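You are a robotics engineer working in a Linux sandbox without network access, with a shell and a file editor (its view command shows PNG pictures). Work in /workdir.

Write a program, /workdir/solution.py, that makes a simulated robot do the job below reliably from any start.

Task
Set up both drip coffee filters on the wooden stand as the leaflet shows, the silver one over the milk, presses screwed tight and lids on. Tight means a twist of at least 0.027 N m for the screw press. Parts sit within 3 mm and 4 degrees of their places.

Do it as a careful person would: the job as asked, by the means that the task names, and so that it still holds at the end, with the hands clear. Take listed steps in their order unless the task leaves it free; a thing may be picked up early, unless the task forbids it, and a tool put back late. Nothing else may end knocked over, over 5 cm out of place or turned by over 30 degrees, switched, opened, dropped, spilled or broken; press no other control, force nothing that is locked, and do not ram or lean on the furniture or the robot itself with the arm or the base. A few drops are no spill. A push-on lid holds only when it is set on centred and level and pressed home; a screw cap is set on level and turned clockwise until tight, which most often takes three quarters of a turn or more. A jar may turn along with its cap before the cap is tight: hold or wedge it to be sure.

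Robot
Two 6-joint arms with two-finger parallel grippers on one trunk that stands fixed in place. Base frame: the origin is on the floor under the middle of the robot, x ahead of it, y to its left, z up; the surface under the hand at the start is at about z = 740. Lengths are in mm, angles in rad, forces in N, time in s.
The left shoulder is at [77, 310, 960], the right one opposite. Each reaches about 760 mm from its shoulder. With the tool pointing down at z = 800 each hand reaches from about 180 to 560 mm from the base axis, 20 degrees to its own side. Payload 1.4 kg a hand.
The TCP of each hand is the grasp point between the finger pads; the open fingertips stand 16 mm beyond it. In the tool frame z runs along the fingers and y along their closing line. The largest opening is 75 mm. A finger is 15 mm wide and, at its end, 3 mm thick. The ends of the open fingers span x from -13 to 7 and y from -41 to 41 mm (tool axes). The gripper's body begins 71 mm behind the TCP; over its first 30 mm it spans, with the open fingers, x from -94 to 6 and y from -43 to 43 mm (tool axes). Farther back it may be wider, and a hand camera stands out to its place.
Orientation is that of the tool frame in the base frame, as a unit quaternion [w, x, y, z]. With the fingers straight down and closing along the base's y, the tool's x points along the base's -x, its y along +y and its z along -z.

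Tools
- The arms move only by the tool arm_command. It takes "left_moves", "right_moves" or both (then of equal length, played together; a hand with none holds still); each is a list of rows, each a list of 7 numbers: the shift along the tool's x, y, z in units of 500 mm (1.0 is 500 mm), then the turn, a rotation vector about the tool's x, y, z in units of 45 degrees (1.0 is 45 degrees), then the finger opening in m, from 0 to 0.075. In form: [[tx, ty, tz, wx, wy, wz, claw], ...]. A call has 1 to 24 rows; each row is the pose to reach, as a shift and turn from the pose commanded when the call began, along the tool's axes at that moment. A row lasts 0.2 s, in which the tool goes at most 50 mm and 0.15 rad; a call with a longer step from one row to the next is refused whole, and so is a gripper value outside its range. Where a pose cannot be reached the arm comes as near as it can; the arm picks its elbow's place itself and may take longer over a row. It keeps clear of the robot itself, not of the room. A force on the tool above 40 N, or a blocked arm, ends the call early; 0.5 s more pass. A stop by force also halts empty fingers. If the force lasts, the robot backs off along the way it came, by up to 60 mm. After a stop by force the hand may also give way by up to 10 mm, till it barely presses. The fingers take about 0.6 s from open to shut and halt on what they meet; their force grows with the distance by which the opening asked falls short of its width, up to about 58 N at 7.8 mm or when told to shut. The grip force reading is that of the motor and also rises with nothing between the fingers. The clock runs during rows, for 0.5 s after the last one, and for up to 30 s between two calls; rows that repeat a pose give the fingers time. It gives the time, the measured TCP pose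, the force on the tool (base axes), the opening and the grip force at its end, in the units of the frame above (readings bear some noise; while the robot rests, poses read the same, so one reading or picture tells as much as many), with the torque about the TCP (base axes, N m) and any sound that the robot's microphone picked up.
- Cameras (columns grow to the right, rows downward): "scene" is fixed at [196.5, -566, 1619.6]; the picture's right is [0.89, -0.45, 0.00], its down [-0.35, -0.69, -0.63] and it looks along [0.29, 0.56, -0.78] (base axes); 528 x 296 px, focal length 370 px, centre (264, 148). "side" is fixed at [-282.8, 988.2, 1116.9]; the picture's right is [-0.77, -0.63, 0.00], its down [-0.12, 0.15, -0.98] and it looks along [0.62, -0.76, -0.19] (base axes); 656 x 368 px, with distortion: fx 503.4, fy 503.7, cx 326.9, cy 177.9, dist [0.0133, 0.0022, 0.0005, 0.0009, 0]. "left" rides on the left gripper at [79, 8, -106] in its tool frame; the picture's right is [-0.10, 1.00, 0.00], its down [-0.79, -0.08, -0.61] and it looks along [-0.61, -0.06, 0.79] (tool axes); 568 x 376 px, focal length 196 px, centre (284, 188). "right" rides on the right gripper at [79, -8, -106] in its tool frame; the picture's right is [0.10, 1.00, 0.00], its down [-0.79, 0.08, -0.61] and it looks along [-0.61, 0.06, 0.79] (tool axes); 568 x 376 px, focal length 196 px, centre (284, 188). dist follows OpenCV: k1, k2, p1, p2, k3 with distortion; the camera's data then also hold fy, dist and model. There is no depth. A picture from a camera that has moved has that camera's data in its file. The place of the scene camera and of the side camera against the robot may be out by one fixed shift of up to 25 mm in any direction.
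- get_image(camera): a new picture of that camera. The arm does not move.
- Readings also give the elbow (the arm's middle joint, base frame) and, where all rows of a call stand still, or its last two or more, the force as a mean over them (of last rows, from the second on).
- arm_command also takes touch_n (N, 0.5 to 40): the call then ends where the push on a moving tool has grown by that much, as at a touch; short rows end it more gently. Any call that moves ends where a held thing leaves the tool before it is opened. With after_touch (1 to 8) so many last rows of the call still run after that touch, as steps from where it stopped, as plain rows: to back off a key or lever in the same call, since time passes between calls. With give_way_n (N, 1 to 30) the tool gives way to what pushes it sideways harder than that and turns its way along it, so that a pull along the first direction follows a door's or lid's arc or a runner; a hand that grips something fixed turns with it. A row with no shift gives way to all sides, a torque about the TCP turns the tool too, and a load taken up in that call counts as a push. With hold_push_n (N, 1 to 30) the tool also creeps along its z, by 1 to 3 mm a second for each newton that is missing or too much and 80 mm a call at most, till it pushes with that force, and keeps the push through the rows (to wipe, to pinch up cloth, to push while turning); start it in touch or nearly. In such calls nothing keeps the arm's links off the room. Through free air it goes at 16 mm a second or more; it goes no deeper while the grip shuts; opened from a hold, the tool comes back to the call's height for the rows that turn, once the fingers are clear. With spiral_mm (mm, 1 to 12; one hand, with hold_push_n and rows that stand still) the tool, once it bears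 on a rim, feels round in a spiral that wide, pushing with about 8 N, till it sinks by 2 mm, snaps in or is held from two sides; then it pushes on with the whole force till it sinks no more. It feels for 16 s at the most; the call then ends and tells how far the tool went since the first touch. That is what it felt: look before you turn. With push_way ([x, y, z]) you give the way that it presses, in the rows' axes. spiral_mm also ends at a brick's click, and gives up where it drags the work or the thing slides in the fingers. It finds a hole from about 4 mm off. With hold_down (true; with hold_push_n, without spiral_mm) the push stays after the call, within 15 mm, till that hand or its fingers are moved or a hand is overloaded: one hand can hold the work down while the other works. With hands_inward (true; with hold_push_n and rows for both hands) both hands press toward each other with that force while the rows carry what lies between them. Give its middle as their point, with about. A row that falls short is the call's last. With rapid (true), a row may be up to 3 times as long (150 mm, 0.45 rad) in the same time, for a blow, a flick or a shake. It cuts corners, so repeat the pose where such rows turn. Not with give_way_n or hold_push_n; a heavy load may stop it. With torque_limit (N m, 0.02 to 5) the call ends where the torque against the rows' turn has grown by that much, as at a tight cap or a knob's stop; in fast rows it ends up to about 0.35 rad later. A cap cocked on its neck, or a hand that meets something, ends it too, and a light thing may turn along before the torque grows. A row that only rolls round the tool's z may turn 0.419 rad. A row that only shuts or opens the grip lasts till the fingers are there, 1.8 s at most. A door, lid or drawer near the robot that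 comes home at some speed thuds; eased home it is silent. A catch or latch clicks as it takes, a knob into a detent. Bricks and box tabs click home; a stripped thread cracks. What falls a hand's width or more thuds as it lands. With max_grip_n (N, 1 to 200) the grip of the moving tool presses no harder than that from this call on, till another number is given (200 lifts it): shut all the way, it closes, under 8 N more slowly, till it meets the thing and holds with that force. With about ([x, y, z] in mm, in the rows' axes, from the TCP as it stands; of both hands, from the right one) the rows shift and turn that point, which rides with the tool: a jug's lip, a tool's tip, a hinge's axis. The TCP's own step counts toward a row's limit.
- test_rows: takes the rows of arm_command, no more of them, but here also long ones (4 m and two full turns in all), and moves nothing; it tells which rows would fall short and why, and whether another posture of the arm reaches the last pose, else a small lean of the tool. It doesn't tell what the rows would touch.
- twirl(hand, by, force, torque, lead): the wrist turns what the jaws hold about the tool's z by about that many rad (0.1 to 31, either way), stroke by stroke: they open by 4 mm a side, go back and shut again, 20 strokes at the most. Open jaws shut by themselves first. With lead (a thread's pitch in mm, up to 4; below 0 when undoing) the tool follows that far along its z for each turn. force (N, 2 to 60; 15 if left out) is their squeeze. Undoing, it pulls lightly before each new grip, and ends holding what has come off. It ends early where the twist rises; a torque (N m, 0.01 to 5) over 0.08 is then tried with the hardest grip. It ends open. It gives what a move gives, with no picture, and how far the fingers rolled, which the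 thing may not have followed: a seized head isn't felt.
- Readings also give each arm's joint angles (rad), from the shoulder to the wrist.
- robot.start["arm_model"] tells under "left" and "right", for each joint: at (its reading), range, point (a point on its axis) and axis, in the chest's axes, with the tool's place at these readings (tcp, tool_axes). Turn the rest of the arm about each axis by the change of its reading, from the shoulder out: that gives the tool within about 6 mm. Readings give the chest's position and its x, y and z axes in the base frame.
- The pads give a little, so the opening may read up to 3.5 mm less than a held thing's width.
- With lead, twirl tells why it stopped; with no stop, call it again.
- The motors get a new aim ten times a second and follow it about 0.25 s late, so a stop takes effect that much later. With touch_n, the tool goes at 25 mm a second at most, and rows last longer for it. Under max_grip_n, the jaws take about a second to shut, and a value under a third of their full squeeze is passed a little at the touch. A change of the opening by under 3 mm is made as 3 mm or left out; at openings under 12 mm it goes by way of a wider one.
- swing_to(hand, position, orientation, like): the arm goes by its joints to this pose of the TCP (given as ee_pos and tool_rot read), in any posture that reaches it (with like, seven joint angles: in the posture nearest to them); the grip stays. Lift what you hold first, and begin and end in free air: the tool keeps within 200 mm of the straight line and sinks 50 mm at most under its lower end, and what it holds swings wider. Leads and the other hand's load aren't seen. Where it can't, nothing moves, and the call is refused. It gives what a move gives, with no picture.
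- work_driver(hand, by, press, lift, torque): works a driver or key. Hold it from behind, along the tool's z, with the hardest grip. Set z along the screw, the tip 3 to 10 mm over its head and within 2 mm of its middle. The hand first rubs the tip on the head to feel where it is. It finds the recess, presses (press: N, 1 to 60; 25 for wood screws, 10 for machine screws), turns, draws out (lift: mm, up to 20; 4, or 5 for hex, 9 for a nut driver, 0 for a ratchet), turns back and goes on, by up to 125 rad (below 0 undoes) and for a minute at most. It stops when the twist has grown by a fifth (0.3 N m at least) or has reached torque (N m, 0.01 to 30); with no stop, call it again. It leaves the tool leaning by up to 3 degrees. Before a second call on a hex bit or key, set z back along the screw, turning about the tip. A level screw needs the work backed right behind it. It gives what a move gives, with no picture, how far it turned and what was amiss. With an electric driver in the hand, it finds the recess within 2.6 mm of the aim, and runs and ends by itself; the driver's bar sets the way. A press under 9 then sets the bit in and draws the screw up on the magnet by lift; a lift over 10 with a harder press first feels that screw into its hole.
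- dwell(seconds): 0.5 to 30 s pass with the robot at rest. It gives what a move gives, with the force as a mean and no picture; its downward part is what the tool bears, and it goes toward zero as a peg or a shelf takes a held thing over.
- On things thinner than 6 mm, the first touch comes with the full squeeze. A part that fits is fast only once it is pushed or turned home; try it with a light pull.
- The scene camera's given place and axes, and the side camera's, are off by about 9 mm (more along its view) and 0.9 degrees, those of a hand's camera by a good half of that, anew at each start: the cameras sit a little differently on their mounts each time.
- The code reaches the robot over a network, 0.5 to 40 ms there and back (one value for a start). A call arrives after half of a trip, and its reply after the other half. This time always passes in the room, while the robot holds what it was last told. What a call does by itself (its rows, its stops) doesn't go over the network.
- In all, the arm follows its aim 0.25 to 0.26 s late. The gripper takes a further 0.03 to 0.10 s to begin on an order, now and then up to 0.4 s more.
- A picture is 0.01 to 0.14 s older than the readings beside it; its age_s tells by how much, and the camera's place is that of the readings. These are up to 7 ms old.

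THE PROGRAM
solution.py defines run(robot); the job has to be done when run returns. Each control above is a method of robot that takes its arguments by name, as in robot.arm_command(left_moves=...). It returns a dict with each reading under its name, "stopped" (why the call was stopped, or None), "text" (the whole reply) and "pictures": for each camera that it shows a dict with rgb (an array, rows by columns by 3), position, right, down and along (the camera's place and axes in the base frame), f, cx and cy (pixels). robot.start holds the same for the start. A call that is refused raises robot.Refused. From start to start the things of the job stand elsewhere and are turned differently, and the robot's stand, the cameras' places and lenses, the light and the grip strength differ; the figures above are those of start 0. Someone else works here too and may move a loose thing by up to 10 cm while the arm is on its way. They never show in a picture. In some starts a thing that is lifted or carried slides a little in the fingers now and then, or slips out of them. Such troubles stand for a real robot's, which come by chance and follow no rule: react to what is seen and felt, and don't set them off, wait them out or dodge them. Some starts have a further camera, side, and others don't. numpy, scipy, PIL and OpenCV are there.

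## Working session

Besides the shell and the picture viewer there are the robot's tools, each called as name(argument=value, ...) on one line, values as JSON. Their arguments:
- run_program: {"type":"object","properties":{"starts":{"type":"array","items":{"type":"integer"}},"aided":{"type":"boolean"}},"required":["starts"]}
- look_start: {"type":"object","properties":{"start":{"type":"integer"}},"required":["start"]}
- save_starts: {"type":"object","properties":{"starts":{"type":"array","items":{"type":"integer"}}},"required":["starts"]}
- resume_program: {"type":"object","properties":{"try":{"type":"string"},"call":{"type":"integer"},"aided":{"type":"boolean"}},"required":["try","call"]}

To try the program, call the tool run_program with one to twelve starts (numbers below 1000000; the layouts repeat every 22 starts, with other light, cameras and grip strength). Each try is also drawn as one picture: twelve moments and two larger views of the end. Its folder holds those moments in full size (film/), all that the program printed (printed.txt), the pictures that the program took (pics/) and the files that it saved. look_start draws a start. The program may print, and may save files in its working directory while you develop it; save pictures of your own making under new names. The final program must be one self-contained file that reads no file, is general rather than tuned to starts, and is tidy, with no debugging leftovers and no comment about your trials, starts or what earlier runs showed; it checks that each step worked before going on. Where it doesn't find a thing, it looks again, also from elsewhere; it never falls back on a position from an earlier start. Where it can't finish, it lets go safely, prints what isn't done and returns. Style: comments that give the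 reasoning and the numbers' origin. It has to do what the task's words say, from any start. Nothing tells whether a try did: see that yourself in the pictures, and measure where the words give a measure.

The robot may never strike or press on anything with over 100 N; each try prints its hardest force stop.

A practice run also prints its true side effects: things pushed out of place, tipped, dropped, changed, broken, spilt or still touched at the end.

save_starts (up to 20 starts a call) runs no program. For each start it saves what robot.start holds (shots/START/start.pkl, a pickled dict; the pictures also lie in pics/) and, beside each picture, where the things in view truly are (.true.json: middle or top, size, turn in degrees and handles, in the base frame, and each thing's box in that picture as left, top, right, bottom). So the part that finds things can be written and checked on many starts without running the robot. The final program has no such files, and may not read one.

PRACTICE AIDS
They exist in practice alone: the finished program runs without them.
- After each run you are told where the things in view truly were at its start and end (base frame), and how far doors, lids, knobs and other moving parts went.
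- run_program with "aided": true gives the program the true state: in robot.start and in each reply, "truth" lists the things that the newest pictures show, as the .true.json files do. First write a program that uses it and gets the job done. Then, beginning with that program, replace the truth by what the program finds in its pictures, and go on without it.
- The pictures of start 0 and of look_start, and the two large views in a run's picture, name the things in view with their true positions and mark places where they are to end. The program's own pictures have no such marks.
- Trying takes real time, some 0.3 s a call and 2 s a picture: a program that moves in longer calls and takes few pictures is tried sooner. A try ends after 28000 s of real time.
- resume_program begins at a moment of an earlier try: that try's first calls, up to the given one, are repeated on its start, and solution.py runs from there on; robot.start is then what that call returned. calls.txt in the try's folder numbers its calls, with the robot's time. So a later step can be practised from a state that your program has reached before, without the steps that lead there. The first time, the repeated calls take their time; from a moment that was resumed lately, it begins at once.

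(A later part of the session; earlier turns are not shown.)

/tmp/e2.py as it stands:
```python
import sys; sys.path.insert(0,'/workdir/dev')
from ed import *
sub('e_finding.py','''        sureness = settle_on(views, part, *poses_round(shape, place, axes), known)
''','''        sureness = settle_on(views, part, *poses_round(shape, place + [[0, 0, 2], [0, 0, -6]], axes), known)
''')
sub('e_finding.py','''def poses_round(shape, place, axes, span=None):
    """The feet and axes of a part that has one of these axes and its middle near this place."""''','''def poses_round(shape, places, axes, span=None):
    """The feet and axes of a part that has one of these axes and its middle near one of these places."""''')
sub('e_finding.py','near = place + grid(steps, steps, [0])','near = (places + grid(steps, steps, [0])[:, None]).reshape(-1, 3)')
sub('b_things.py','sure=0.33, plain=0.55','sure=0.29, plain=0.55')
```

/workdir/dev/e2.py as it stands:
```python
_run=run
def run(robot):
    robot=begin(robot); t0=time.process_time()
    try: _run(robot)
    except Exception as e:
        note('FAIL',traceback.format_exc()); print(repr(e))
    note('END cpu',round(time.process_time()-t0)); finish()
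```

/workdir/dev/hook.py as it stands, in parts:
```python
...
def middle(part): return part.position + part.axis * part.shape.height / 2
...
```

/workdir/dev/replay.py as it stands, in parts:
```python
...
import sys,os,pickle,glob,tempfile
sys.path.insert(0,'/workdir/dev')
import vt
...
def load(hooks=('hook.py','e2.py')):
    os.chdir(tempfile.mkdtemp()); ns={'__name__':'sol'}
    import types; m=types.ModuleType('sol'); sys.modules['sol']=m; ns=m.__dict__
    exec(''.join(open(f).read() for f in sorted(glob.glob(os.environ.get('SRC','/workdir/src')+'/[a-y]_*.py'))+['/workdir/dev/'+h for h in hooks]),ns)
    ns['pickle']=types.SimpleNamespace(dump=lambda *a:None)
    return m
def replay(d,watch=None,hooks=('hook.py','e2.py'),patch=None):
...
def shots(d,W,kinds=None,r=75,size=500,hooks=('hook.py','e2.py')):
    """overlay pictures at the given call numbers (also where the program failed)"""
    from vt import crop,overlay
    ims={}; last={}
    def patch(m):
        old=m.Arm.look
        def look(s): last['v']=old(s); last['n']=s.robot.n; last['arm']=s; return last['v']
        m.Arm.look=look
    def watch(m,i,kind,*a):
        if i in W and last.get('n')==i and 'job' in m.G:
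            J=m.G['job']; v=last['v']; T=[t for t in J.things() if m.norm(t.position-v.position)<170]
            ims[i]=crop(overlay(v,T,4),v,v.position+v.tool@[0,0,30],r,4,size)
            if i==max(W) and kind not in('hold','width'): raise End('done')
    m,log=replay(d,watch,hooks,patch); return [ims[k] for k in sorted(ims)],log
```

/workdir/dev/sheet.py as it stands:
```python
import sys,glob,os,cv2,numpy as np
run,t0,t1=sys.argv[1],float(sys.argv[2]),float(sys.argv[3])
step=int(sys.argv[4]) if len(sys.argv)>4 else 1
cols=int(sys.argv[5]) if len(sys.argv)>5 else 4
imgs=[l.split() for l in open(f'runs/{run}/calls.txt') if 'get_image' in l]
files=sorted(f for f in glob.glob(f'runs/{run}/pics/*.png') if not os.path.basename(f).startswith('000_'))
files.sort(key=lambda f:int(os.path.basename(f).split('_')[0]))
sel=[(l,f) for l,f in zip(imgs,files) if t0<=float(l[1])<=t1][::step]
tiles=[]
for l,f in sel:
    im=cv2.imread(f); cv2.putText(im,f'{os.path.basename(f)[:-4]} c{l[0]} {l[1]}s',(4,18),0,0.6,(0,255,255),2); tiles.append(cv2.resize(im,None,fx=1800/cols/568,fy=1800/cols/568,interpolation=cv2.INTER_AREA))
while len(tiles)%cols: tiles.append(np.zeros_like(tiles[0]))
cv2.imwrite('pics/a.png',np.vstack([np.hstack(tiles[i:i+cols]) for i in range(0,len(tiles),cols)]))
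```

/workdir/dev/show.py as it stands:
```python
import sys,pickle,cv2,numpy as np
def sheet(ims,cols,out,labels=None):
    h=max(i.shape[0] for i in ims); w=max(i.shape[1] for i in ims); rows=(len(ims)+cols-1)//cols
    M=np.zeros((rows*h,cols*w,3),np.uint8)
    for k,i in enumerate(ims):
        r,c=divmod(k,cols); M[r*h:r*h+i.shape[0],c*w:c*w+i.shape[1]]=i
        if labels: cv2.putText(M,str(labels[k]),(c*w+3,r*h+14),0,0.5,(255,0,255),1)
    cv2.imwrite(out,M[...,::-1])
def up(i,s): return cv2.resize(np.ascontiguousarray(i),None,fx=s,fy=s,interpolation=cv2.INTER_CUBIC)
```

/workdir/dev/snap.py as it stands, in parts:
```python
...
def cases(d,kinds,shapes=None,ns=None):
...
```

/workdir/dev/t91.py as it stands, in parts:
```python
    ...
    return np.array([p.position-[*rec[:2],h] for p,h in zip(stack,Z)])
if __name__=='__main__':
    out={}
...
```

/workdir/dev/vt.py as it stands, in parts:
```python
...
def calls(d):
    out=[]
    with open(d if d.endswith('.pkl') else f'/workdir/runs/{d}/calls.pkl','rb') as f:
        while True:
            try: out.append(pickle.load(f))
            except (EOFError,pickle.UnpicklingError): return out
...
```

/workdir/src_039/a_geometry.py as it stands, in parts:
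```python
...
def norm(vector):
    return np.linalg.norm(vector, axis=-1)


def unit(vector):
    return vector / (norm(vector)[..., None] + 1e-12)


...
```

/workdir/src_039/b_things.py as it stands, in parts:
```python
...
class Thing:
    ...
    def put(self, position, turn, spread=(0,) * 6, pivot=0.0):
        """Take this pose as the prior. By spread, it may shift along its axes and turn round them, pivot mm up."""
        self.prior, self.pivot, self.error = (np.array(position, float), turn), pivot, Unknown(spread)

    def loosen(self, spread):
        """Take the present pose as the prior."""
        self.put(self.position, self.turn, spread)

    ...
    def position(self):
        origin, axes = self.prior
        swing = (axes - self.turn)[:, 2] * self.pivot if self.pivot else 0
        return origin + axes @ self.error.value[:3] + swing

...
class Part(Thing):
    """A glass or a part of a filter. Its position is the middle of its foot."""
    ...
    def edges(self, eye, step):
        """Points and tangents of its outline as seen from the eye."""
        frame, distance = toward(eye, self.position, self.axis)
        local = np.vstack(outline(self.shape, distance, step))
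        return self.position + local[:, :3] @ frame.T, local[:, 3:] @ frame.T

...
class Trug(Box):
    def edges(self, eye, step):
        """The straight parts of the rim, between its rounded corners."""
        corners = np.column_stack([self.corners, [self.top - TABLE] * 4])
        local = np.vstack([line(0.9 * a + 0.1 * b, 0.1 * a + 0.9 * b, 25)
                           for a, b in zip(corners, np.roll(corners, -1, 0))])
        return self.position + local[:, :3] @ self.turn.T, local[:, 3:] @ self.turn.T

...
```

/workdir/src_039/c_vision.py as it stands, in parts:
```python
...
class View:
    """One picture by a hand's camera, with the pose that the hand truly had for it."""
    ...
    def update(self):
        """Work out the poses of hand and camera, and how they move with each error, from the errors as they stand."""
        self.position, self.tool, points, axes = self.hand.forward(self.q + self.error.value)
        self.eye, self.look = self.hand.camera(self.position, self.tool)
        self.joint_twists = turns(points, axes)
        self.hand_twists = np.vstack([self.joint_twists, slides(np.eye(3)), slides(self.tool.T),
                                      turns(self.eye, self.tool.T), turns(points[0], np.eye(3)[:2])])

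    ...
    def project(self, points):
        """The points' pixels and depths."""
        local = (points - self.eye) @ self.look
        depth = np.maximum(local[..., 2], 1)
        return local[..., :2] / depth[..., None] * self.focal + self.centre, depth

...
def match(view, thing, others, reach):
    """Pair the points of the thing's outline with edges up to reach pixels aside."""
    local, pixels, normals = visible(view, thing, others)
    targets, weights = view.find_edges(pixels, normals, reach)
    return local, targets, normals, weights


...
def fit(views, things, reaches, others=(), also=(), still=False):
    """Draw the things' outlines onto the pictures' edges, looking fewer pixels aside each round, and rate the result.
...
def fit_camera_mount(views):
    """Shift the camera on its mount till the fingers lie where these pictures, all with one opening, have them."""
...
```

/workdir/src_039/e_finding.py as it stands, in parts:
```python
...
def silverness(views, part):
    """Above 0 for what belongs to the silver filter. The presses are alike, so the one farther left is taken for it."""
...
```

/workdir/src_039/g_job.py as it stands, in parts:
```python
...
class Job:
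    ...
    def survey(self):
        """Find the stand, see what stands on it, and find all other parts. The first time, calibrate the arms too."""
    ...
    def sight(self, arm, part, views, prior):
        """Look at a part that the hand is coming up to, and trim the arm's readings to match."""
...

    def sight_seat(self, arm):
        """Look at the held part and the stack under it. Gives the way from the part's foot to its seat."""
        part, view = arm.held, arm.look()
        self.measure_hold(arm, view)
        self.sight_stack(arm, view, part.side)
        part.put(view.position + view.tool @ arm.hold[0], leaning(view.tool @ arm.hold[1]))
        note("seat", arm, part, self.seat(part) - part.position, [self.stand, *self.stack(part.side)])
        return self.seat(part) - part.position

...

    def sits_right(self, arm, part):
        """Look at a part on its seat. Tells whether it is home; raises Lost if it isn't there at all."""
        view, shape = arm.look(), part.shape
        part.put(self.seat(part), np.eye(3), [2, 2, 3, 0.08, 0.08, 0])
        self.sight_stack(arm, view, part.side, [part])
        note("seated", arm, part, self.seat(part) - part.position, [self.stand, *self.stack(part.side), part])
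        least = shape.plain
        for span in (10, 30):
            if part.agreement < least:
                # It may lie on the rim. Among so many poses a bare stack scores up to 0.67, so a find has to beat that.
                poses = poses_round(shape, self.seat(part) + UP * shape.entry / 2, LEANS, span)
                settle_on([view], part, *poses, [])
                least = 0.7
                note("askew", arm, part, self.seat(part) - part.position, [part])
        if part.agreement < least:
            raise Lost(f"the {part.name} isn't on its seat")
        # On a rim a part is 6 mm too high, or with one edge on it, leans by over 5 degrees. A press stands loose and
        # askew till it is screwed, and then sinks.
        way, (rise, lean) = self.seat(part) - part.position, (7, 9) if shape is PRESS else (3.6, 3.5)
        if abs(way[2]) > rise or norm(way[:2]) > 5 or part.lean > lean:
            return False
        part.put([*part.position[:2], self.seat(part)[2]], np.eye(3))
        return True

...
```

View /workdir/pics/a.png

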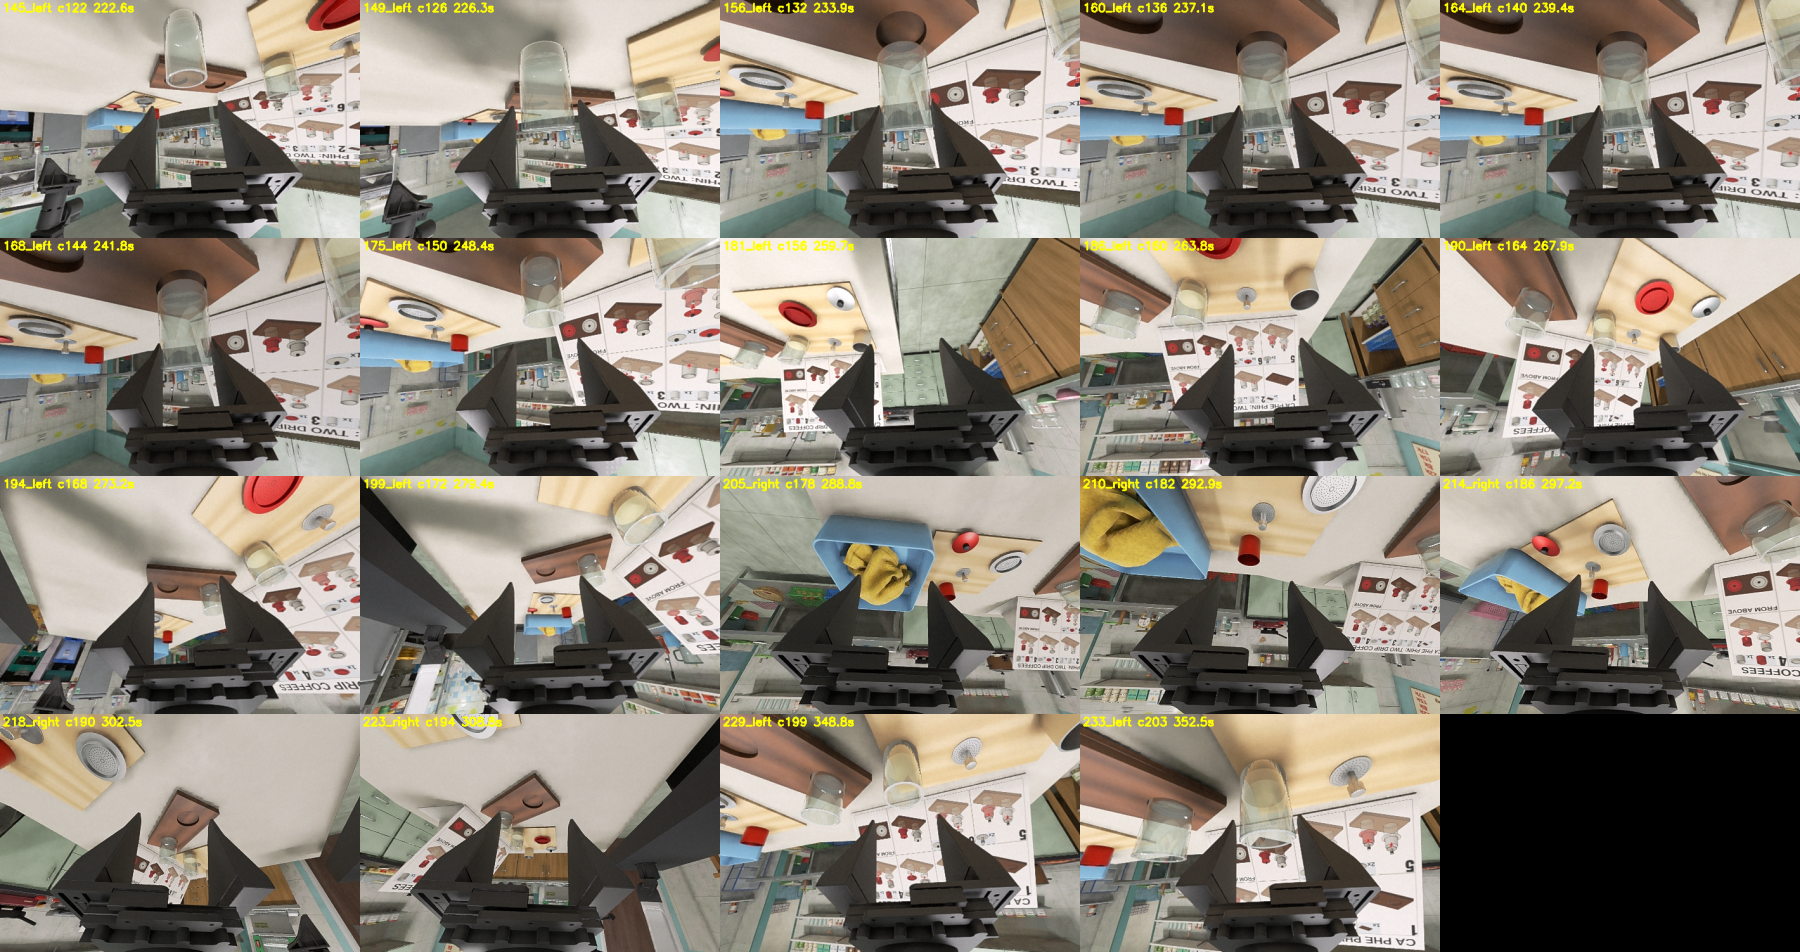

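```bash
cd /workdir
cat > dev/uv.py <<'E'
"""surveys of an unaided final run, from its saved pictures"""
import sys,pickle,glob,os,json; sys.path.insert(0,'/workdir/dev')
import replay,numpy as np,cv2
def pic(f):
    j=json.load(open(f[:-3]+'json')); j['rgb']=cv2.imread(f)[...,::-1].copy(); return j
def pictures(run):
    imgs=[l.split() for l in open(f'/workdir/runs/{run}/calls.txt') if 'get_image' in l]
    files=sorted((f for f in glob.glob(f'/workdir/runs/{run}/pics/*.png') if not os.path.basename(f).startswith('000_')),key=lambda f:int(os.path.basename(f).split('_')[0]))
    return [(int(l[0]),f.split('_')[-1][:-4],f) for l,f in zip(imgs,files)]
def job(run,rounds,patch=None):
    m=replay.load(hooks=('hook.py',)); m._dump=lambda *a:None
    if patch: patch(m)
    class R:
        start=pickle.load(open('/workdir/shots/%s/start.pkl'%run.split('start')[1],'rb')); n=0; t=0; Refused=KeyError; all=seen=[]
    m.G['r']=R; J=m.Job(R); P=pictures(run); rounds=list(rounds)
    def look_round(shift):
        if not rounds: return []
        a,b=rounds.pop(0); views=[]
        for arm in J.arms:
            own=[m.View(arm,pic(f),75.) for n,c,f in P if c==arm.name and a<=n<=b]
            if not arm.mount_shift.any(): own.insert(0,m.View(arm,R.start['pictures'][arm.name],75.)); m.fit_camera_mount(own)
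            views+=own
        J.views=views
        return views
    J.look_round=look_round; J.inspect_stacks=lambda:None
    return m,J
if __name__=='__main__':
    def patch(m):
        old=m.candidates
        def cand(views,shape,axes,*a):
            o=list(old(views,shape,axes,*a))
            if shape is m.GLASS: print(views[0].hand.name,[(round(s,2),p.middle.round().tolist(),round(p.lean),round(float(sv),2)) for s,p,sv in sorted(o,key=lambda e:-e[0])[:3]])
            return o
        m.candidates=cand
    m,J=job('039_start87',[(0,45),(60,102)],patch)
    for i in range(2):
        J.survey(); print([(p.name,p.position.round().tolist(),round(p.lean)) for p in J.parts[:2]])
E
mkdir -p /tmp/w && cd /tmp/w && python3 /workdir/dev/uv.py; awk '$1<62' /workdir/runs/039_start87/calls.txt | tr '\n' ';' | sed 's/ s arm_command/A/g; s/ s get_image/I/g'
```

```text
left [(0.49, [567.0, 185.0, 789.0], 0, 0.24), (0.21, [700.0, 72.0, 788.0], 22, -0.23), (0.19, [708.0, 39.0, 784.0], 22, -0.23)]
right [(0.39, [695.0, 32.0, 788.0], 20, -0.22), (0.36, [703.0, -187.0, 785.0], 15, -0.12), (0.13, [516.0, -39.0, 802.0], 16, -0.18)]
[("silver filter's glass", [567.0, 184.0, 748.0], 0), ("red filter's glass", [680.0, 33.0, 751.0], 22)]
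left [(0.48, [562.0, 184.0, 789.0], 0, 0.23), (0.21, [699.0, 72.0, 788.0], 22, -0.22), (0.18, [767.0, 249.0, 791.0], 17, -0.25)]
left [(0.28, [757.0, 42.0, 780.0], 90, 0.0), (0.23, [693.0, 157.0, 774.0], 88, 0.0), (0.21, [595.0, 244.0, 768.0], 89, 0.0)]
right [(0.44, [699.0, 32.0, 788.0], 21, -0.23), (0.42, [702.0, -187.0, 787.0], 13, -0.21), (0.31, [714.0, -184.0, 786.0], 21, -0.21)]
right [(0.24, [691.0, 50.0, 768.0], 89, 0.0), (0.21, [598.0, 9.0, 767.0], 90, 0.0), (0.21, [719.0, 2.0, 769.0], 91, 0.0)]
[("silver filter's glass", [562.0, 184.0, 748.0], 0), ("red filter's glass", [682.0, 34.0, 750.0], 23)]
1 1.5A;2 2.3 s swing_to;3 4.6A;4 4.6I;5 7.1A;6 7.2I;7 9.1A;8 9.1I;9 11.2A;10 11.2I;11 13.4A;12 13.4I;13 15.5A;14 15.5I;15 17.9A;16 17.9I;17 20.8A;18 20.8I;19 23.6A;20 23.6I;21 27.1A;22 27.1I;23 30.9A;24 31.8 s swing_to;25 34.1A;26 34.1I;27 36.7A;28 36.7I;29 38.6A;30 38.6I;31 40.8A;32 40.8I;33 42.7A;34 42.7I;35 44.8A;36 44.9I;37 47.2A;38 47.2I;39 50.1A;40 50.2I;41 52.9A;42 52.9I;43 56.4A;44 56.5I;45 60.2A;46 82.3A;47 82.3I;48 84.3A;49 84.3I;50 86.1A;51 86.1I;52 87.0A;53 88.5A;54 90.8A;55 91.5A;56 92.5A;57 94.8A;58 98.3A;59 99.0 s swing_to;60 101.4A;61 101.4I;
```

```bash
cd /workdir; python3 - <<'E'
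import glob,re,ast,collections,numpy as np
D=collections.defaultdict(list)
for f in sorted(glob.glob('runs/0[23]*/log.txt')):
    if f<'runs/025': continue
    for l in open(f):
        m=re.match(r'\d+ \d+s pool (\w+) (\[.*?\]) (\[.*?\])',l)
        if m: D[m[1]].append((f[5:16],ast.literal_eval(m[2]),ast.literal_eval(m[3])))
for k in ('glass','saucer','chamber','lid'):
    two=[d for d in D[k] if len(d[2])==2]
    hi=np.array([max(d[2]) for d in two]); lo=np.array([min(d[2]) for d in two])
    print(k,len(two),'hi',np.percentile(hi,[0,2,5,20,50,100]).round(2),'lo',np.percentile(lo,[0,50,80,95,98,100]).round(2))
    for d in two:
        if max(d[2])<0.1 or min(d[2])>-0.08: print('   ',d)
E
echo; python3 - <<'E'
import glob,re,numpy as np
Z=[];N=[]
for f in sorted(glob.glob('/workdir/runs/0[23]*/log.txt')):
    if f<'/workdir/runs/028': continue
    firm=False
    for l in open(f):
        if ' stroke ' in l: firm=' True ' in l
        elif ' screw ' in l: firm=False
        elif 'knob miss' in l:
            v=[float(x) for x in re.findall(r'-?\d+\.?\d*',l.split('miss')[1])]
            (Z if firm else N).append(v)
for n,A in (('after stop',Z),('normal',N)):
    A=np.array(A); print(n,len(A)); print(np.percentile(A,[0,2,10,50,90,98,100],axis=0).round(1).T)
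E
grep -h -A8 -m1 "stroke True" /workdir/runs/037_start24/log.txt /workdir/runs/036_start73/log.txt | cut -c1-170
```

```text
glass 208 hi [-0.19 -0.17 -0.16  0.    0.16  0.3 ] lo [-0.23 -0.17 -0.1   0.    0.    0.  ]
    ('025_start24', [0.45, 0.44, 0.43, 0.26], [-0.16, 0.0])
    ('026_start39', [0.47, 0.35, 0.17, 0.17], [0.19, -0.01])
    ('026_start40', [0.49, 0.44, 0.13, 0.1], [-0.04, -0.1])
    ('026_start43', [0.44, 0.36, 0.27, 0.17], [-0.22, -0.14])
    ('026_start43', [0.44, 0.38, 0.29, 0.14], [-0.23, -0.15])
    ('026_start43', [0.44, 0.38, 0.29, 0.17], [-0.22, -0.16])
    ('026_start43', [0.45, 0.38, 0.29, 0.14], [-0.23, -0.17])
    ('026_start43', [0.45, 0.38, 0.28, 0.13], [-0.23, -0.14])
    ('026_start43', [0.44, 0.37, 0.29, 0.16], [-0.23, -0.12])
    ('026_start43', [0.44, 0.36, 0.28, 0.14], [-0.23, -0.17])
    ('026_start43', [0.44, 0.38, 0.29, 0.15], [-0.23, -0.17])
    ('027_start41', [0.42, 0.31, 0.1, 0.1], [-0.18, -0.04])
    ('027_start42', [0.46, 0.41, 0.13, 0.11], [-0.1, -0.06])
    ('029_start0/', [0.5, 0.29, 0.17, 0.15], [0.17, 0.0])
    ('029_start0/', [0.5, 0.3, 0.17, 0.15], [0.16, 0.0])
    ('029_start0/', [0.3, 0.27, 0.18, 0.15], [0.0, 0.0])
    ('029_start0/', [0.4, 0.4, 0.3, 0.27], [0.03, 0.0])
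    ('029_start0/', [0.4, 0.39, 0.29, 0.2], [0.02, 0.0])
    ('029_start1/', [0.53, 0.25, 0.22, 0.21], [-0.19, 0.0])
    ('029_start1/', [0.52, 0.26, 0.21, 0.2], [-0.17, 0.0])
    ('029_start1/', [0.53, 0.26, 0.21, 0.21], [-0.16, 0.0])
    ('029_start1/', [0.51, 0.25, 0.24, 0.2], [-0.17, 0.0])
    ('029_start2/', [0.45, 0.4, 0.17, 0.17], [0.09, -0.15])
    ('029_start2/', [0.42, 0.39, 0.16, 0.15], [0.0, -0.14])
    ('029_start2/', [0.4, 0.39, 0.32, 0.15], [-0.15, -0.17])
    ('029_start2/', [0.41, 0.39, 0.33, 0.16], [-0.17, -0.14])
    ('029_start3/', [0.36, 0.33, 0.19, 0.18], [-0.02, 0.17])
    ('029_start3/', [0.41, 0.24, 0.19, 0.18], [-0.04, 0.0])
    ('029_start3/', [0.42, 0.25, 0.2, 0.19], [-0.15, 0.07])
    ('029_start4/', [0.44, 0.44, 0.21, 0.21], [-0.18, 0.0])
    ('029_start5/', [0.52, 0.42, 0.24, 0.21], [-0.07, 0.18])
    ('029_start6/', [0.32, 0.28, 0.19, 0.17], [0.15, 0.0])
    ('029_start6/', [0.45, 0.32, 0.27, 0.27], [-0.22, 0.05])
    ('029_start6/', [0.42, 0.32, 0.27, 0.23], [-0.22, 0.05])
    ('029_start7/', [0.46, 0.28, 0.2, 0.15], [-0.17, 0.0])
    ('029_start7/', [0.39, 0.37, 0.22, 0.14], [0.0, 0.13])
    ('031_start61', [0.48, 0.36, 0.15, 0.15], [0.0, 0.28])
    ('031_start62', [0.54, 0.52, 0.15, 0.11], [0.1, -0.07])
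    ('031_start63', [0.48, 0.41, 0.12, 0.11], [-0.17, -0.02])
    ('031_start64', [0.5, 0.43, 0.14, 0.14], [-0.07, -0.06])
    ('031_start65', [0.48, 0.34, 0.26, 0.25], [-0.23, -0.17])
    ('031_start65', [0.48, 0.35, 0.29, 0.25], [-0.23, -0.16])
    ('031_start65', [0.47, 0.37, 0.29, 0.26], [-0.22, -0.16])
    ('031_start65', [0.48, 0.35, 0.3, 0.28], [-0.22, -0.14])
    ('031_start65', [0.48, 0.37, 0.29, 0.26], [-0.23, -0.16])
    ('031_start65', [0.48, 0.36, 0.29, 0.28], [-0.23, -0.13])
    ('031_start65', [0.47, 0.36, 0.28, 0.25], [-0.22, -0.19])
    ('031_start65', [0.49, 0.36, 0.29, 0.29], [-0.23, -0.13])
    ('031_start65', [0.48, 0.36, 0.29, 0.25], [-0.23, -0.12])
    ('031_start65', [0.47, 0.36, 0.28, 0.25], [-0.23, -0.16])
    ('031_start65', [0.48, 0.36, 0.29, 0.25], [-0.23, -0.16])
    ('031_start65', [0.47, 0.34, 0.29, 0.25], [-0.22, -0.16])
    ('031_start65', [0.48, 0.35, 0.29, 0.26], [-0.23, -0.17])
    ('031_start65', [0.48, 0.36, 0.29, 0.24], [-0.23, -0.18])
    ('033_start12', [0.5, 0.26, 0.22, 0.21], [0.17, 0.0])
    ('033_start12', [0.5, 0.23, 0.27, 0.2], [0.15, 0.0])
    ('033_start12', [0.5, 0.22, 0.2, 0.2], [0.15, 0.0])
    ('033_start12', [0.49, 0.22, 0.2, 0.2], [0.16, 0.0])
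    ('033_start12', [0.49, 0.22, 0.2, 0.2], [0.16, 0.0])
    ('033_start12', [0.5, 0.22, 0.2, 0.18], [0.16, 0.0])
    ('033_start12', [0.49, 0.22, 0.21, 0.2], [0.17, 0.0])
    ('033_start12', [0.5, 0.23, 0.2, 0.2], [0.15, 0.0])
    ('033_start12', [0.5, 0.2, 0.2, 0.2], [0.17, 0.0])
    ('033_start12', [0.5, 0.22, 0.2, 0.2], [0.16, 0.0])
    ('033_start3/', [0.51, 0.25, 0.2, 0.2], [-0.12, 0.0])
    ('033_start65', [0.4, 0.29, 0.26, 0.25], [0.0, 0.0])
    ('036_start70', [0.26, 0.24, 0.23, 0.23], [0.0, 0.0])
    ('036_start70', [0.24, 0.24, 0.24, 0.23], [0.0, 0.0])
    ('036_start70', [0.24, 0.23, 0.22, 0.22], [0.0, 0.0])
    ('037_start41', [0.39, 0.32, 0.22, 0.18], [-0.17, -0.01])
    ('038_start0/', [0.51, 0.41, 0.24, 0.22], [0.18, 0.0])
    ('038_start2/', [0.46, 0.42, 0.26, 0.22], [0.09, -0.1])
    ('038_start2/', [0.45, 0.25, 0.22, 0.21], [0.09, 0.0])
    ('038_start7/', [0.4, 0.24, 0.23, 0.21], [0.21, 0.0])
    ('038_start9/', [0.47, 0.28, 0.24, 0.22], [0.18, 0.0])
    ('038_start9/', [0.47, 0.3, 0.28, 0.23], [0.15, 0.0])
saucer 256 hi [0.67 0.68 0.68 0.73 0.77 0.89] lo [-0.73 -0.49 -0.44 -0.4  -0.35  0.  ]
    ('033_start9/', [0.66, 0.5, 0.31, 0.28], [0.73, 0.0])
chamber 298 hi [0.   0.   0.32 0.44 0.5  0.71] lo [-0.67 -0.6  -0.54 -0.04  0.    0.31]
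    ('025_start31', [0.72, 0.66, 0.39, 0.34], [-0.05, 0.48])
    ('028_start53', [0.69, 0.56, 0.37, 0.21], [-0.06, 0.53])
    ('029_start0/', [0.71, 0.6, 0.38, 0.26], [0.5, 0.0])
    ('029_start1/', [0.78, 0.62, 0.36, 0.3], [-0.51, 0.0])
    ('029_start1/', [0.77, 0.62, 0.35, 0.3], [-0.52, 0.0])
    ('029_start1/', [0.78, 0.63, 0.35, 0.27], [-0.54, 0.0])
    ('029_start1/', [0.77, 0.62, 0.36, 0.27], [-0.54, 0.0])
    ('029_start1/', [0.77, 0.63, 0.35, 0.28], [-0.52, 0.0])
    ('029_start1/', [0.77, 0.6, 0.35, 0.29], [-0.53, 0.0])
    ('029_start1/', [0.76, 0.43, 0.35, 0.33], [-0.53, 0.0])
    ('029_start2/', [0.68, 0.5, 0.25, 0.18], [-0.63, 0.0])
    ('029_start3/', [0.67, 0.54, 0.27, 0.25], [0.0, 0.56])
    ('029_start3/', [0.53, 0.42, 0.24, 0.24], [-0.29, 0.0])
    ('029_start3/', [0.65, 0.44, 0.4, 0.38], [0.71, 0.31])
    ('029_start3/', [0.66, 0.61, 0.43, 0.41], [0.7, 0.31])
    ('029_start4/', [0.69, 0.59, 0.3, 0.28], [0.0, -0.64])
    ('029_start5/', [0.64, 0.6, 0.2, 0.2], [0.0, 0.53])
    ('029_start6/', [0.66, 0.63, 0.36, 0.26], [0.0, 0.57])
    ('029_start6/', [0.61, 0.5, 0.22, 0.19], [0.0, 0.71])
    ('029_start6/', [0.49, 0.49, 0.33, 0.31], [0.0, 0.71])
    ('029_start7/', [0.72, 0.7, 0.31, 0.27], [0.5, -0.01])
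    ('029_start7/', [0.72, 0.7, 0.3, 0.27], [0.5, -0.02])
    ('029_start7/', [0.72, 0.68, 0.3, 0.27], [0.5, 0.01])
    ('029_start7/', [0.73, 0.7, 0.38, 0.3], [0.5, -0.01])
    ('029_start7/', [0.73, 0.59, 0.33, 0.3], [0.5, 0.0])
    ('032_start9/', [0.69, 0.69, 0.36, 0.32], [-0.03, 0.39])
    ('032_start9/', [0.69, 0.69, 0.35, 0.32], [0.39, -0.04])
    ('033_start9/', [0.69, 0.69, 0.35, 0.33], [0.39, -0.04])
    ('038_start0/', [0.71, 0.65, 0.34, 0.3], [0.5, -0.06])
lid 388 hi [0.66 0.69 0.7  0.74 0.78 0.89] lo [-0.54 -0.28 -0.23 -0.19 -0.14 -0.1 ]

after stop 37
[[-5.2 -3.6 -2.5 -0.7  1.4  3.   3.1]
 [-1.3 -1.  -0.6  0.6  3.8  4.2  4.4]
 [-5.7 -4.3 -2.6 -0.6  3.2  6.5  6.8]]
normal 710
[[-3.7 -2.  -1.1  0.1  1.2  2.1  3.3]
 [-4.1 -2.7 -1.6 -0.1  1.4  2.6  4.1]
 [-5.3 -1.9 -0.7  0.2  1.1  1.7  3.9]]
```

```bash
cd /workdir; cat dev/snap.py; cat dev/replay.py | head -30; ls runs/*/snaps.pkl | wc -l; ls runs/*/calls.pkl | sed 's/runs.//; s/.calls.pkl//' | tr '\n' ' '; df -h /workdir | tail -1
```

```text
"""cases(run, kinds) -> (name, n, J, arm, part, truth lookup); the job is in the state just before that look"""
import sys,pickle,numpy as np
sys.path.insert(0,'/workdir/dev')
import replay,vt
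m=replay.load(hooks=('hook.py',)); m._dump=lambda *a:None; m.note=lambda *a:None
np.set_printoptions(precision=1,suppress=True,linewidth=190)
def cases(d,kinds,shapes=None,ns=None):
    C=vt.calls(d)
    class R:
        start=C[0][2]; Refused=KeyError
        def get_image(s,camera): return C[s.n][2]
    r=R(); m.G['r']=r; J=m.Job(r)
    for name,n,ai,pi,S in vt.calls(f'/workdir/runs/{d}/snaps.pkl'):
        if name not in kinds or n>=len(C) or ns and n not in ns: continue
        J.stand=m.Stand([0,0],0); J.clutter=[m.Box([0,0],0,c['half'],c['top']) for c in S['clutter']]
        for t,s in zip([J.stand]+J.parts+J.clutter,[S['stand']]+S['parts']+S['clutter']):
            t.put(s['position'],s['turn'],np.zeros(6)); t.__dict__.update({k:s[k] for k in ('seated','tight','may_be_seated') if k in s})
        for a,s in zip(J.arms,S['arms']):
            a.error.value[:]=s['value']; a.__dict__.update({k:v for k,v in s.items() if k!='value'}); a.grasp=s.get('grasp',s['hold']); a.held=None if s['held'] is None else J.parts[s['held']]
            a.reading=next(C[i][2] for i in range(n,-1,-1) if C[i][0]!='get_image')
        m.G.update(S['gauge']); r.n=n; r.seen=[t for t in C[n][2].get('truth',[]) if 'size' in t]
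        arm=J.arms[ai]; part=arm.held if pi is None else J.parts[pi]
        if shapes is None or part.shape.name in shapes: yield name,n,J,arm,part
def rel(J,arm,part):
    """(mine, true) offsets from the seat in the hand's heading"""
    t=m.true_of(part); u=m.true_of(part.below or J.stand); Y=m.rot(m.UP*np.arctan2(-arm.pose[1][0,1],arm.pose[1][1,1]))
    mine=(part.position-(part.below.position if part.below else J.stand.recess(part.side)))*[1,1,0]@Y+m.UP*(part.position[2]-J.seat(part)[2])
    if not(t and u): return mine,None
    c=np.array(u['centre'],float)
    if part.below is None:
        d=m.rot(m.UP*np.radians(u['yaw']))[:,0]*60; c=min(c+d,c-d,key=lambda p:m.norm(p[:2]-t['centre'][:2]))
    return mine,(np.array(t['centre'])-c)*[1,1,0]@Y+m.UP*(t['centre'][2]-part.shape.height/2-J.seat(part)[2])
"""Replay a recorded run through the current code: replay(dir, hookfile, watch)"""
import sys,os,pickle,glob,tempfile
sys.path.insert(0,'/workdir/dev')
import vt
class End(BaseException): pass
class Fake:
    class Refused(Exception): pass
    def __init__(s,C): s.C=C; s.start=C[0][2]; s.i=0
    def __getattr__(s,name):
        def call(**kw):
            if s.i+1>=len(s.C): raise End(f'ended at {s.i+1}')
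            if s.C[s.i+1][0]!=name: raise End(f'diverged at {s.i+1} {name}')
            s.i+=1; return s.C[s.i][2]
        return call
def load(hooks=('hook.py','e2.py')):
    os.chdir(tempfile.mkdtemp()); ns={'__name__':'sol'}
    import types; m=types.ModuleType('sol'); sys.modules['sol']=m; ns=m.__dict__
    exec(''.join(open(f).read() for f in sorted(glob.glob(os.environ.get('SRC','/workdir/src')+'/[a-y]_*.py'))+['/workdir/dev/'+h for h in hooks]),ns)
    ns['pickle']=types.SimpleNamespace(dump=lambda *a:None)
    return m
def replay(d,watch=None,hooks=('hook.py','e2.py'),patch=None):
    m=load(hooks); R=Fake(vt.calls(d)); old=m.note
    if patch: patch(m)
    def note(*a):
        old(*a)
        if watch: watch(m,R.i,*a)
    m.note=note
    try: m.run(R)
    except End as e: print(e)
    return m,open('log.txt').read()
98
016_start0 016_start1 016_start10 016_start2 016_start3 016_start4 016_start5 016_start6 016_start7 016_start8 016_start9 017_start0 018_start12 018_start13 018_start14 019_start1 019_start12 019_start13 019_start14 020_start13 020_start2 020_start3 021_start13 022_start13 023_start13 024_start0 024_start13 024_start2 024_start3 025_start22 025_start23 025_start24 025_start25 025_start26 025_start27 025_start28 025_start29 025_start30 025_start31 026_start32 026_start33 026_start34 026_start35 026_start36 026_start37 026_start38 026_start39 026_start40 026_start43 027_start34 027_start38 027_start41 027_start42 027_start44 027_start45 027_start46 027_start47 027_start48 027_start49 028_start50 028_start51 028_start52 028_start53 028_start54 028_start55 028_start56 028_start57 028_start58 028_start59 029_start0 029_start1 029_start2 029_start3 029_start4 029_start5 029_start6 029_start7 031_start60 031_start61 031_start62 031_start63 031_start64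 031_start65 031_start66 031_start67 031_start68 031_start69 032_start0 032_start1 032_start13 032_start3 032_start7 032_start9 033_start0 033_start1 033_start12 033_start3 033_start4 033_start6 033_start65 033_start7 033_start9 036_start53 036_start58 036_start70 036_start73 036_start76 036_start77 036_start78 037_start24 037_start26 037_start29 037_start32 037_start34 037_start36 037_start38 037_start41 038_start0 038_start13 038_start2 038_start5 038_start7 038_start9 /dev/vda        252G   29G   53G  36% /
```

```bash
cd /workdir; cat > dev/t95.py <<'E'
"""crops of both glasses from the first survey, from the pick, and at the seat"""
import sys,glob,os; sys.path.insert(0,'/workdir/dev')
from snap import *
import types
def crop(v,part):
    px,d=v.project(part.edges(v.eye,6)[0]); H,W=v.free.shape
    lo=np.clip(px.min(0)-25,0,[W,H]).astype(int); hi=np.clip(px.max(0)+25,0,[W,H]).astype(int)
    if d.min()<20 or (hi-lo).min()<10: return None
    s=np.s_[lo[1]:hi[1],lo[0]:hi[0]]
    return dict(image=v.image[s].astype(np.float16),free=v.free[s].copy(),eye=v.eye,look=v.look,focal=v.focal,centre=v.centre-lo,position=part.position,turn=part.turn)
out=[]
runs=[f.split('/')[-2] for f in sorted(glob.glob('/workdir/runs/0[23]*/snaps.pkl'))]
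runs=[r for r in runs if r[:3] in ('025','026','027','028','031','036','037')][int(sys.argv[1])::2]
for run in runs:
    first=True
    try:
        for name,n,J,arm,part in cases(run,('sight','sight_seat','sits_right'),('glass',)):
            if first:
                first=False; V=[]
                for i,c in enumerate(vt.calls(run)[:46]):
                    if c[0]=='get_image' and i<n:
                        a=J.arms[c[1]['camera']=='right']; V.append(m.View(a,c[2]['pictures'][a.name],75.))
                for p in J.parts: p.loosen([2,2,.5,.002,.002,0])
                J.stand.loosen([2,2,0,0,0,.01]); m.fit(V,[J.stand]+J.parts,(3,2),also=V)
                for p in J.parts[:2]:
                    out.append(dict(run=run,kind='survey',milk=p.side>0,views=[c for v in V if v.hand.side*p.position[1]>-40 for c in [crop(v,p)] if c]))
                continue_=True
            got=[]; old=arm.look; arm.look=lambda:(got.append(old()),got[-1])[1]
            try:
                if name=='sight': J.sight(arm,part,[],(part.position,part.turn))
                elif name=='sight_seat': J.sight_seat(arm)
                else: J.sits_right(arm,part)
                c=crop(got[0],part)
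                if c: out.append(dict(run=run,kind=name,n=n,milk=part.side>0,views=[c],agreement=part.agreement))
            except m.Trouble as e: pass
            del arm.look
    except Exception as e: print(run,repr(e))
    vt.__dict__.get('CACHE',{}).clear()
pickle.dump(out,open(f'/workdir/dev/glasses{sys.argv[1]}.pkl','wb')); print(len(out))
E
grep -n "def calls" -A12 dev/vt.py; cd /tmp/w; (OMP_NUM_THREADS=1 timeout 560 python3 /workdir/dev/t95.py 0 & OMP_NUM_THREADS=1 timeout 560 python3 /workdir/dev/t95.py 1; wait)
```

```text
51:def calls(d):
52-    out=[]
53-    with open(d if d.endswith('.pkl') else f'/workdir/runs/{d}/calls.pkl','rb') as f:
54-        while True:
55-            try: out.append(pickle.load(f))
56-            except (EOFError,pickle.UnpicklingError): return out
57-def pics(C,cam): return [r['pictures'][cam] for n,k,r in C if n=='get_image' and k['camera']==cam]
58-def survey_views(d):
59-    C=calls(d); st=C[0][2]; H=[Hand(st,h) for h in ('left','right')]
60-    V=[[View(h,p,75) for p in [st['pictures'][h.name]]+pics(C,h.name)] for h in H]
61-    T={}
62-    for n,k,r in C:
63-        for t in r.get('truth',[]):
574
627
```

```bash
cd /workdir; cat > dev/gl.py <<'E'
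import sys,pickle; sys.path.insert(0,'/workdir/dev')
import replay,numpy as np,cv2
m=replay.load(hooks=())
D=[d for i in (0,1) for d in pickle.load(open(f'/workdir/dev/glasses{i}.pkl','rb'))]
for d in D:
    V=[]
    for c in d['views']:
        v=m.View.__new__(m.View); v.__dict__.update(c); v.image=c['image'].astype(np.float32); v.field=None; v.in_hand=[]; V.append(v)
    d['V']=V; p=d['part']=m.Part('',m.GLASS); p.put(V[0].position,V[0].turn)
def tile(v,p,size=150):
    px=v.project(p.position+p.axis*30)[0]; s=size/(v.focal*100/v.project(p.position+p.axis*30)[1])
    up=m.unit(v.project(p.position+p.axis*31)[0]-px); R=np.array([[-up[1],up[0]],[-up[0],-up[1]]])*s
    M=np.column_stack([R,size/2-R@(px-.5)]); return cv2.warpAffine(v.image,M,(size,size),flags=cv2.INTER_CUBIC).clip(0,255).astype(np.uint8)[...,::-1].copy()
E
cat > dev/t96.py <<'E'
from gl import *
for kind in ('survey','sight','sight_seat','sits_right'):
    for milk in (1,0):
        S=[m.silverness(d['V'],d['part']) for d in D if d['kind']==kind and d['milk']==milk]
        print(kind,milk,len(S),np.percentile(S,[0,2,10,50,90,98,100]).round(2))
rows=[]
for run in ('031_start64','027_start42','031_start63','026_start40','025_start24','028_start55'):
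    for milk in (1,0):
        T=[]
        for d in D:
            if d['run']==run and d['milk']==milk and d['kind']=='survey':
                T+=[tile(v,d['part'],128) for v in sorted(d['V'],key=lambda v:m.norm(v.eye-d['part'].position))[:6]]
        for k,n in (('sight',3),('sight_seat',3),('sits_right',1)): T+=[tile(d['V'][0],d['part'],128) for d in D if d['run']==run and d['milk']==milk and d['kind']==k][:n]
        rows.append(np.hstack((T+[np.zeros((128,128,3),np.uint8)]*13)[:13]))
cv2.imwrite('/workdir/pics/a.png',np.vstack(rows))
E
cd dev && python3 t96.py
```

```text
survey 1 64 [-0.1 -0.1  0.1  0.2  0.2  0.2  0.3]
survey 0 64 [-0.2 -0.2 -0.2 -0.2 -0.1 -0.  -0. ]
sight 1 66 [-0.3 -0.3 -0.2  0.   0.2  0.2  0.2]
sight 0 83 [-0.4 -0.3 -0.3 -0.2 -0.1 -0.   0.1]
sight_seat 1 306 [-0.2 -0.2 -0.1 -0.   0.1  0.1  0.4]
sight_seat 0 372 [-0.5 -0.4 -0.3 -0.2 -0.   0.2  0.6]
sits_right 1 144 [-0.   0.   0.1  0.3  0.5  0.6  0.7]
sits_right 0 102 [-0.3 -0.3 -0.3 -0.2 -0.1 -0.1 -0.1]
```

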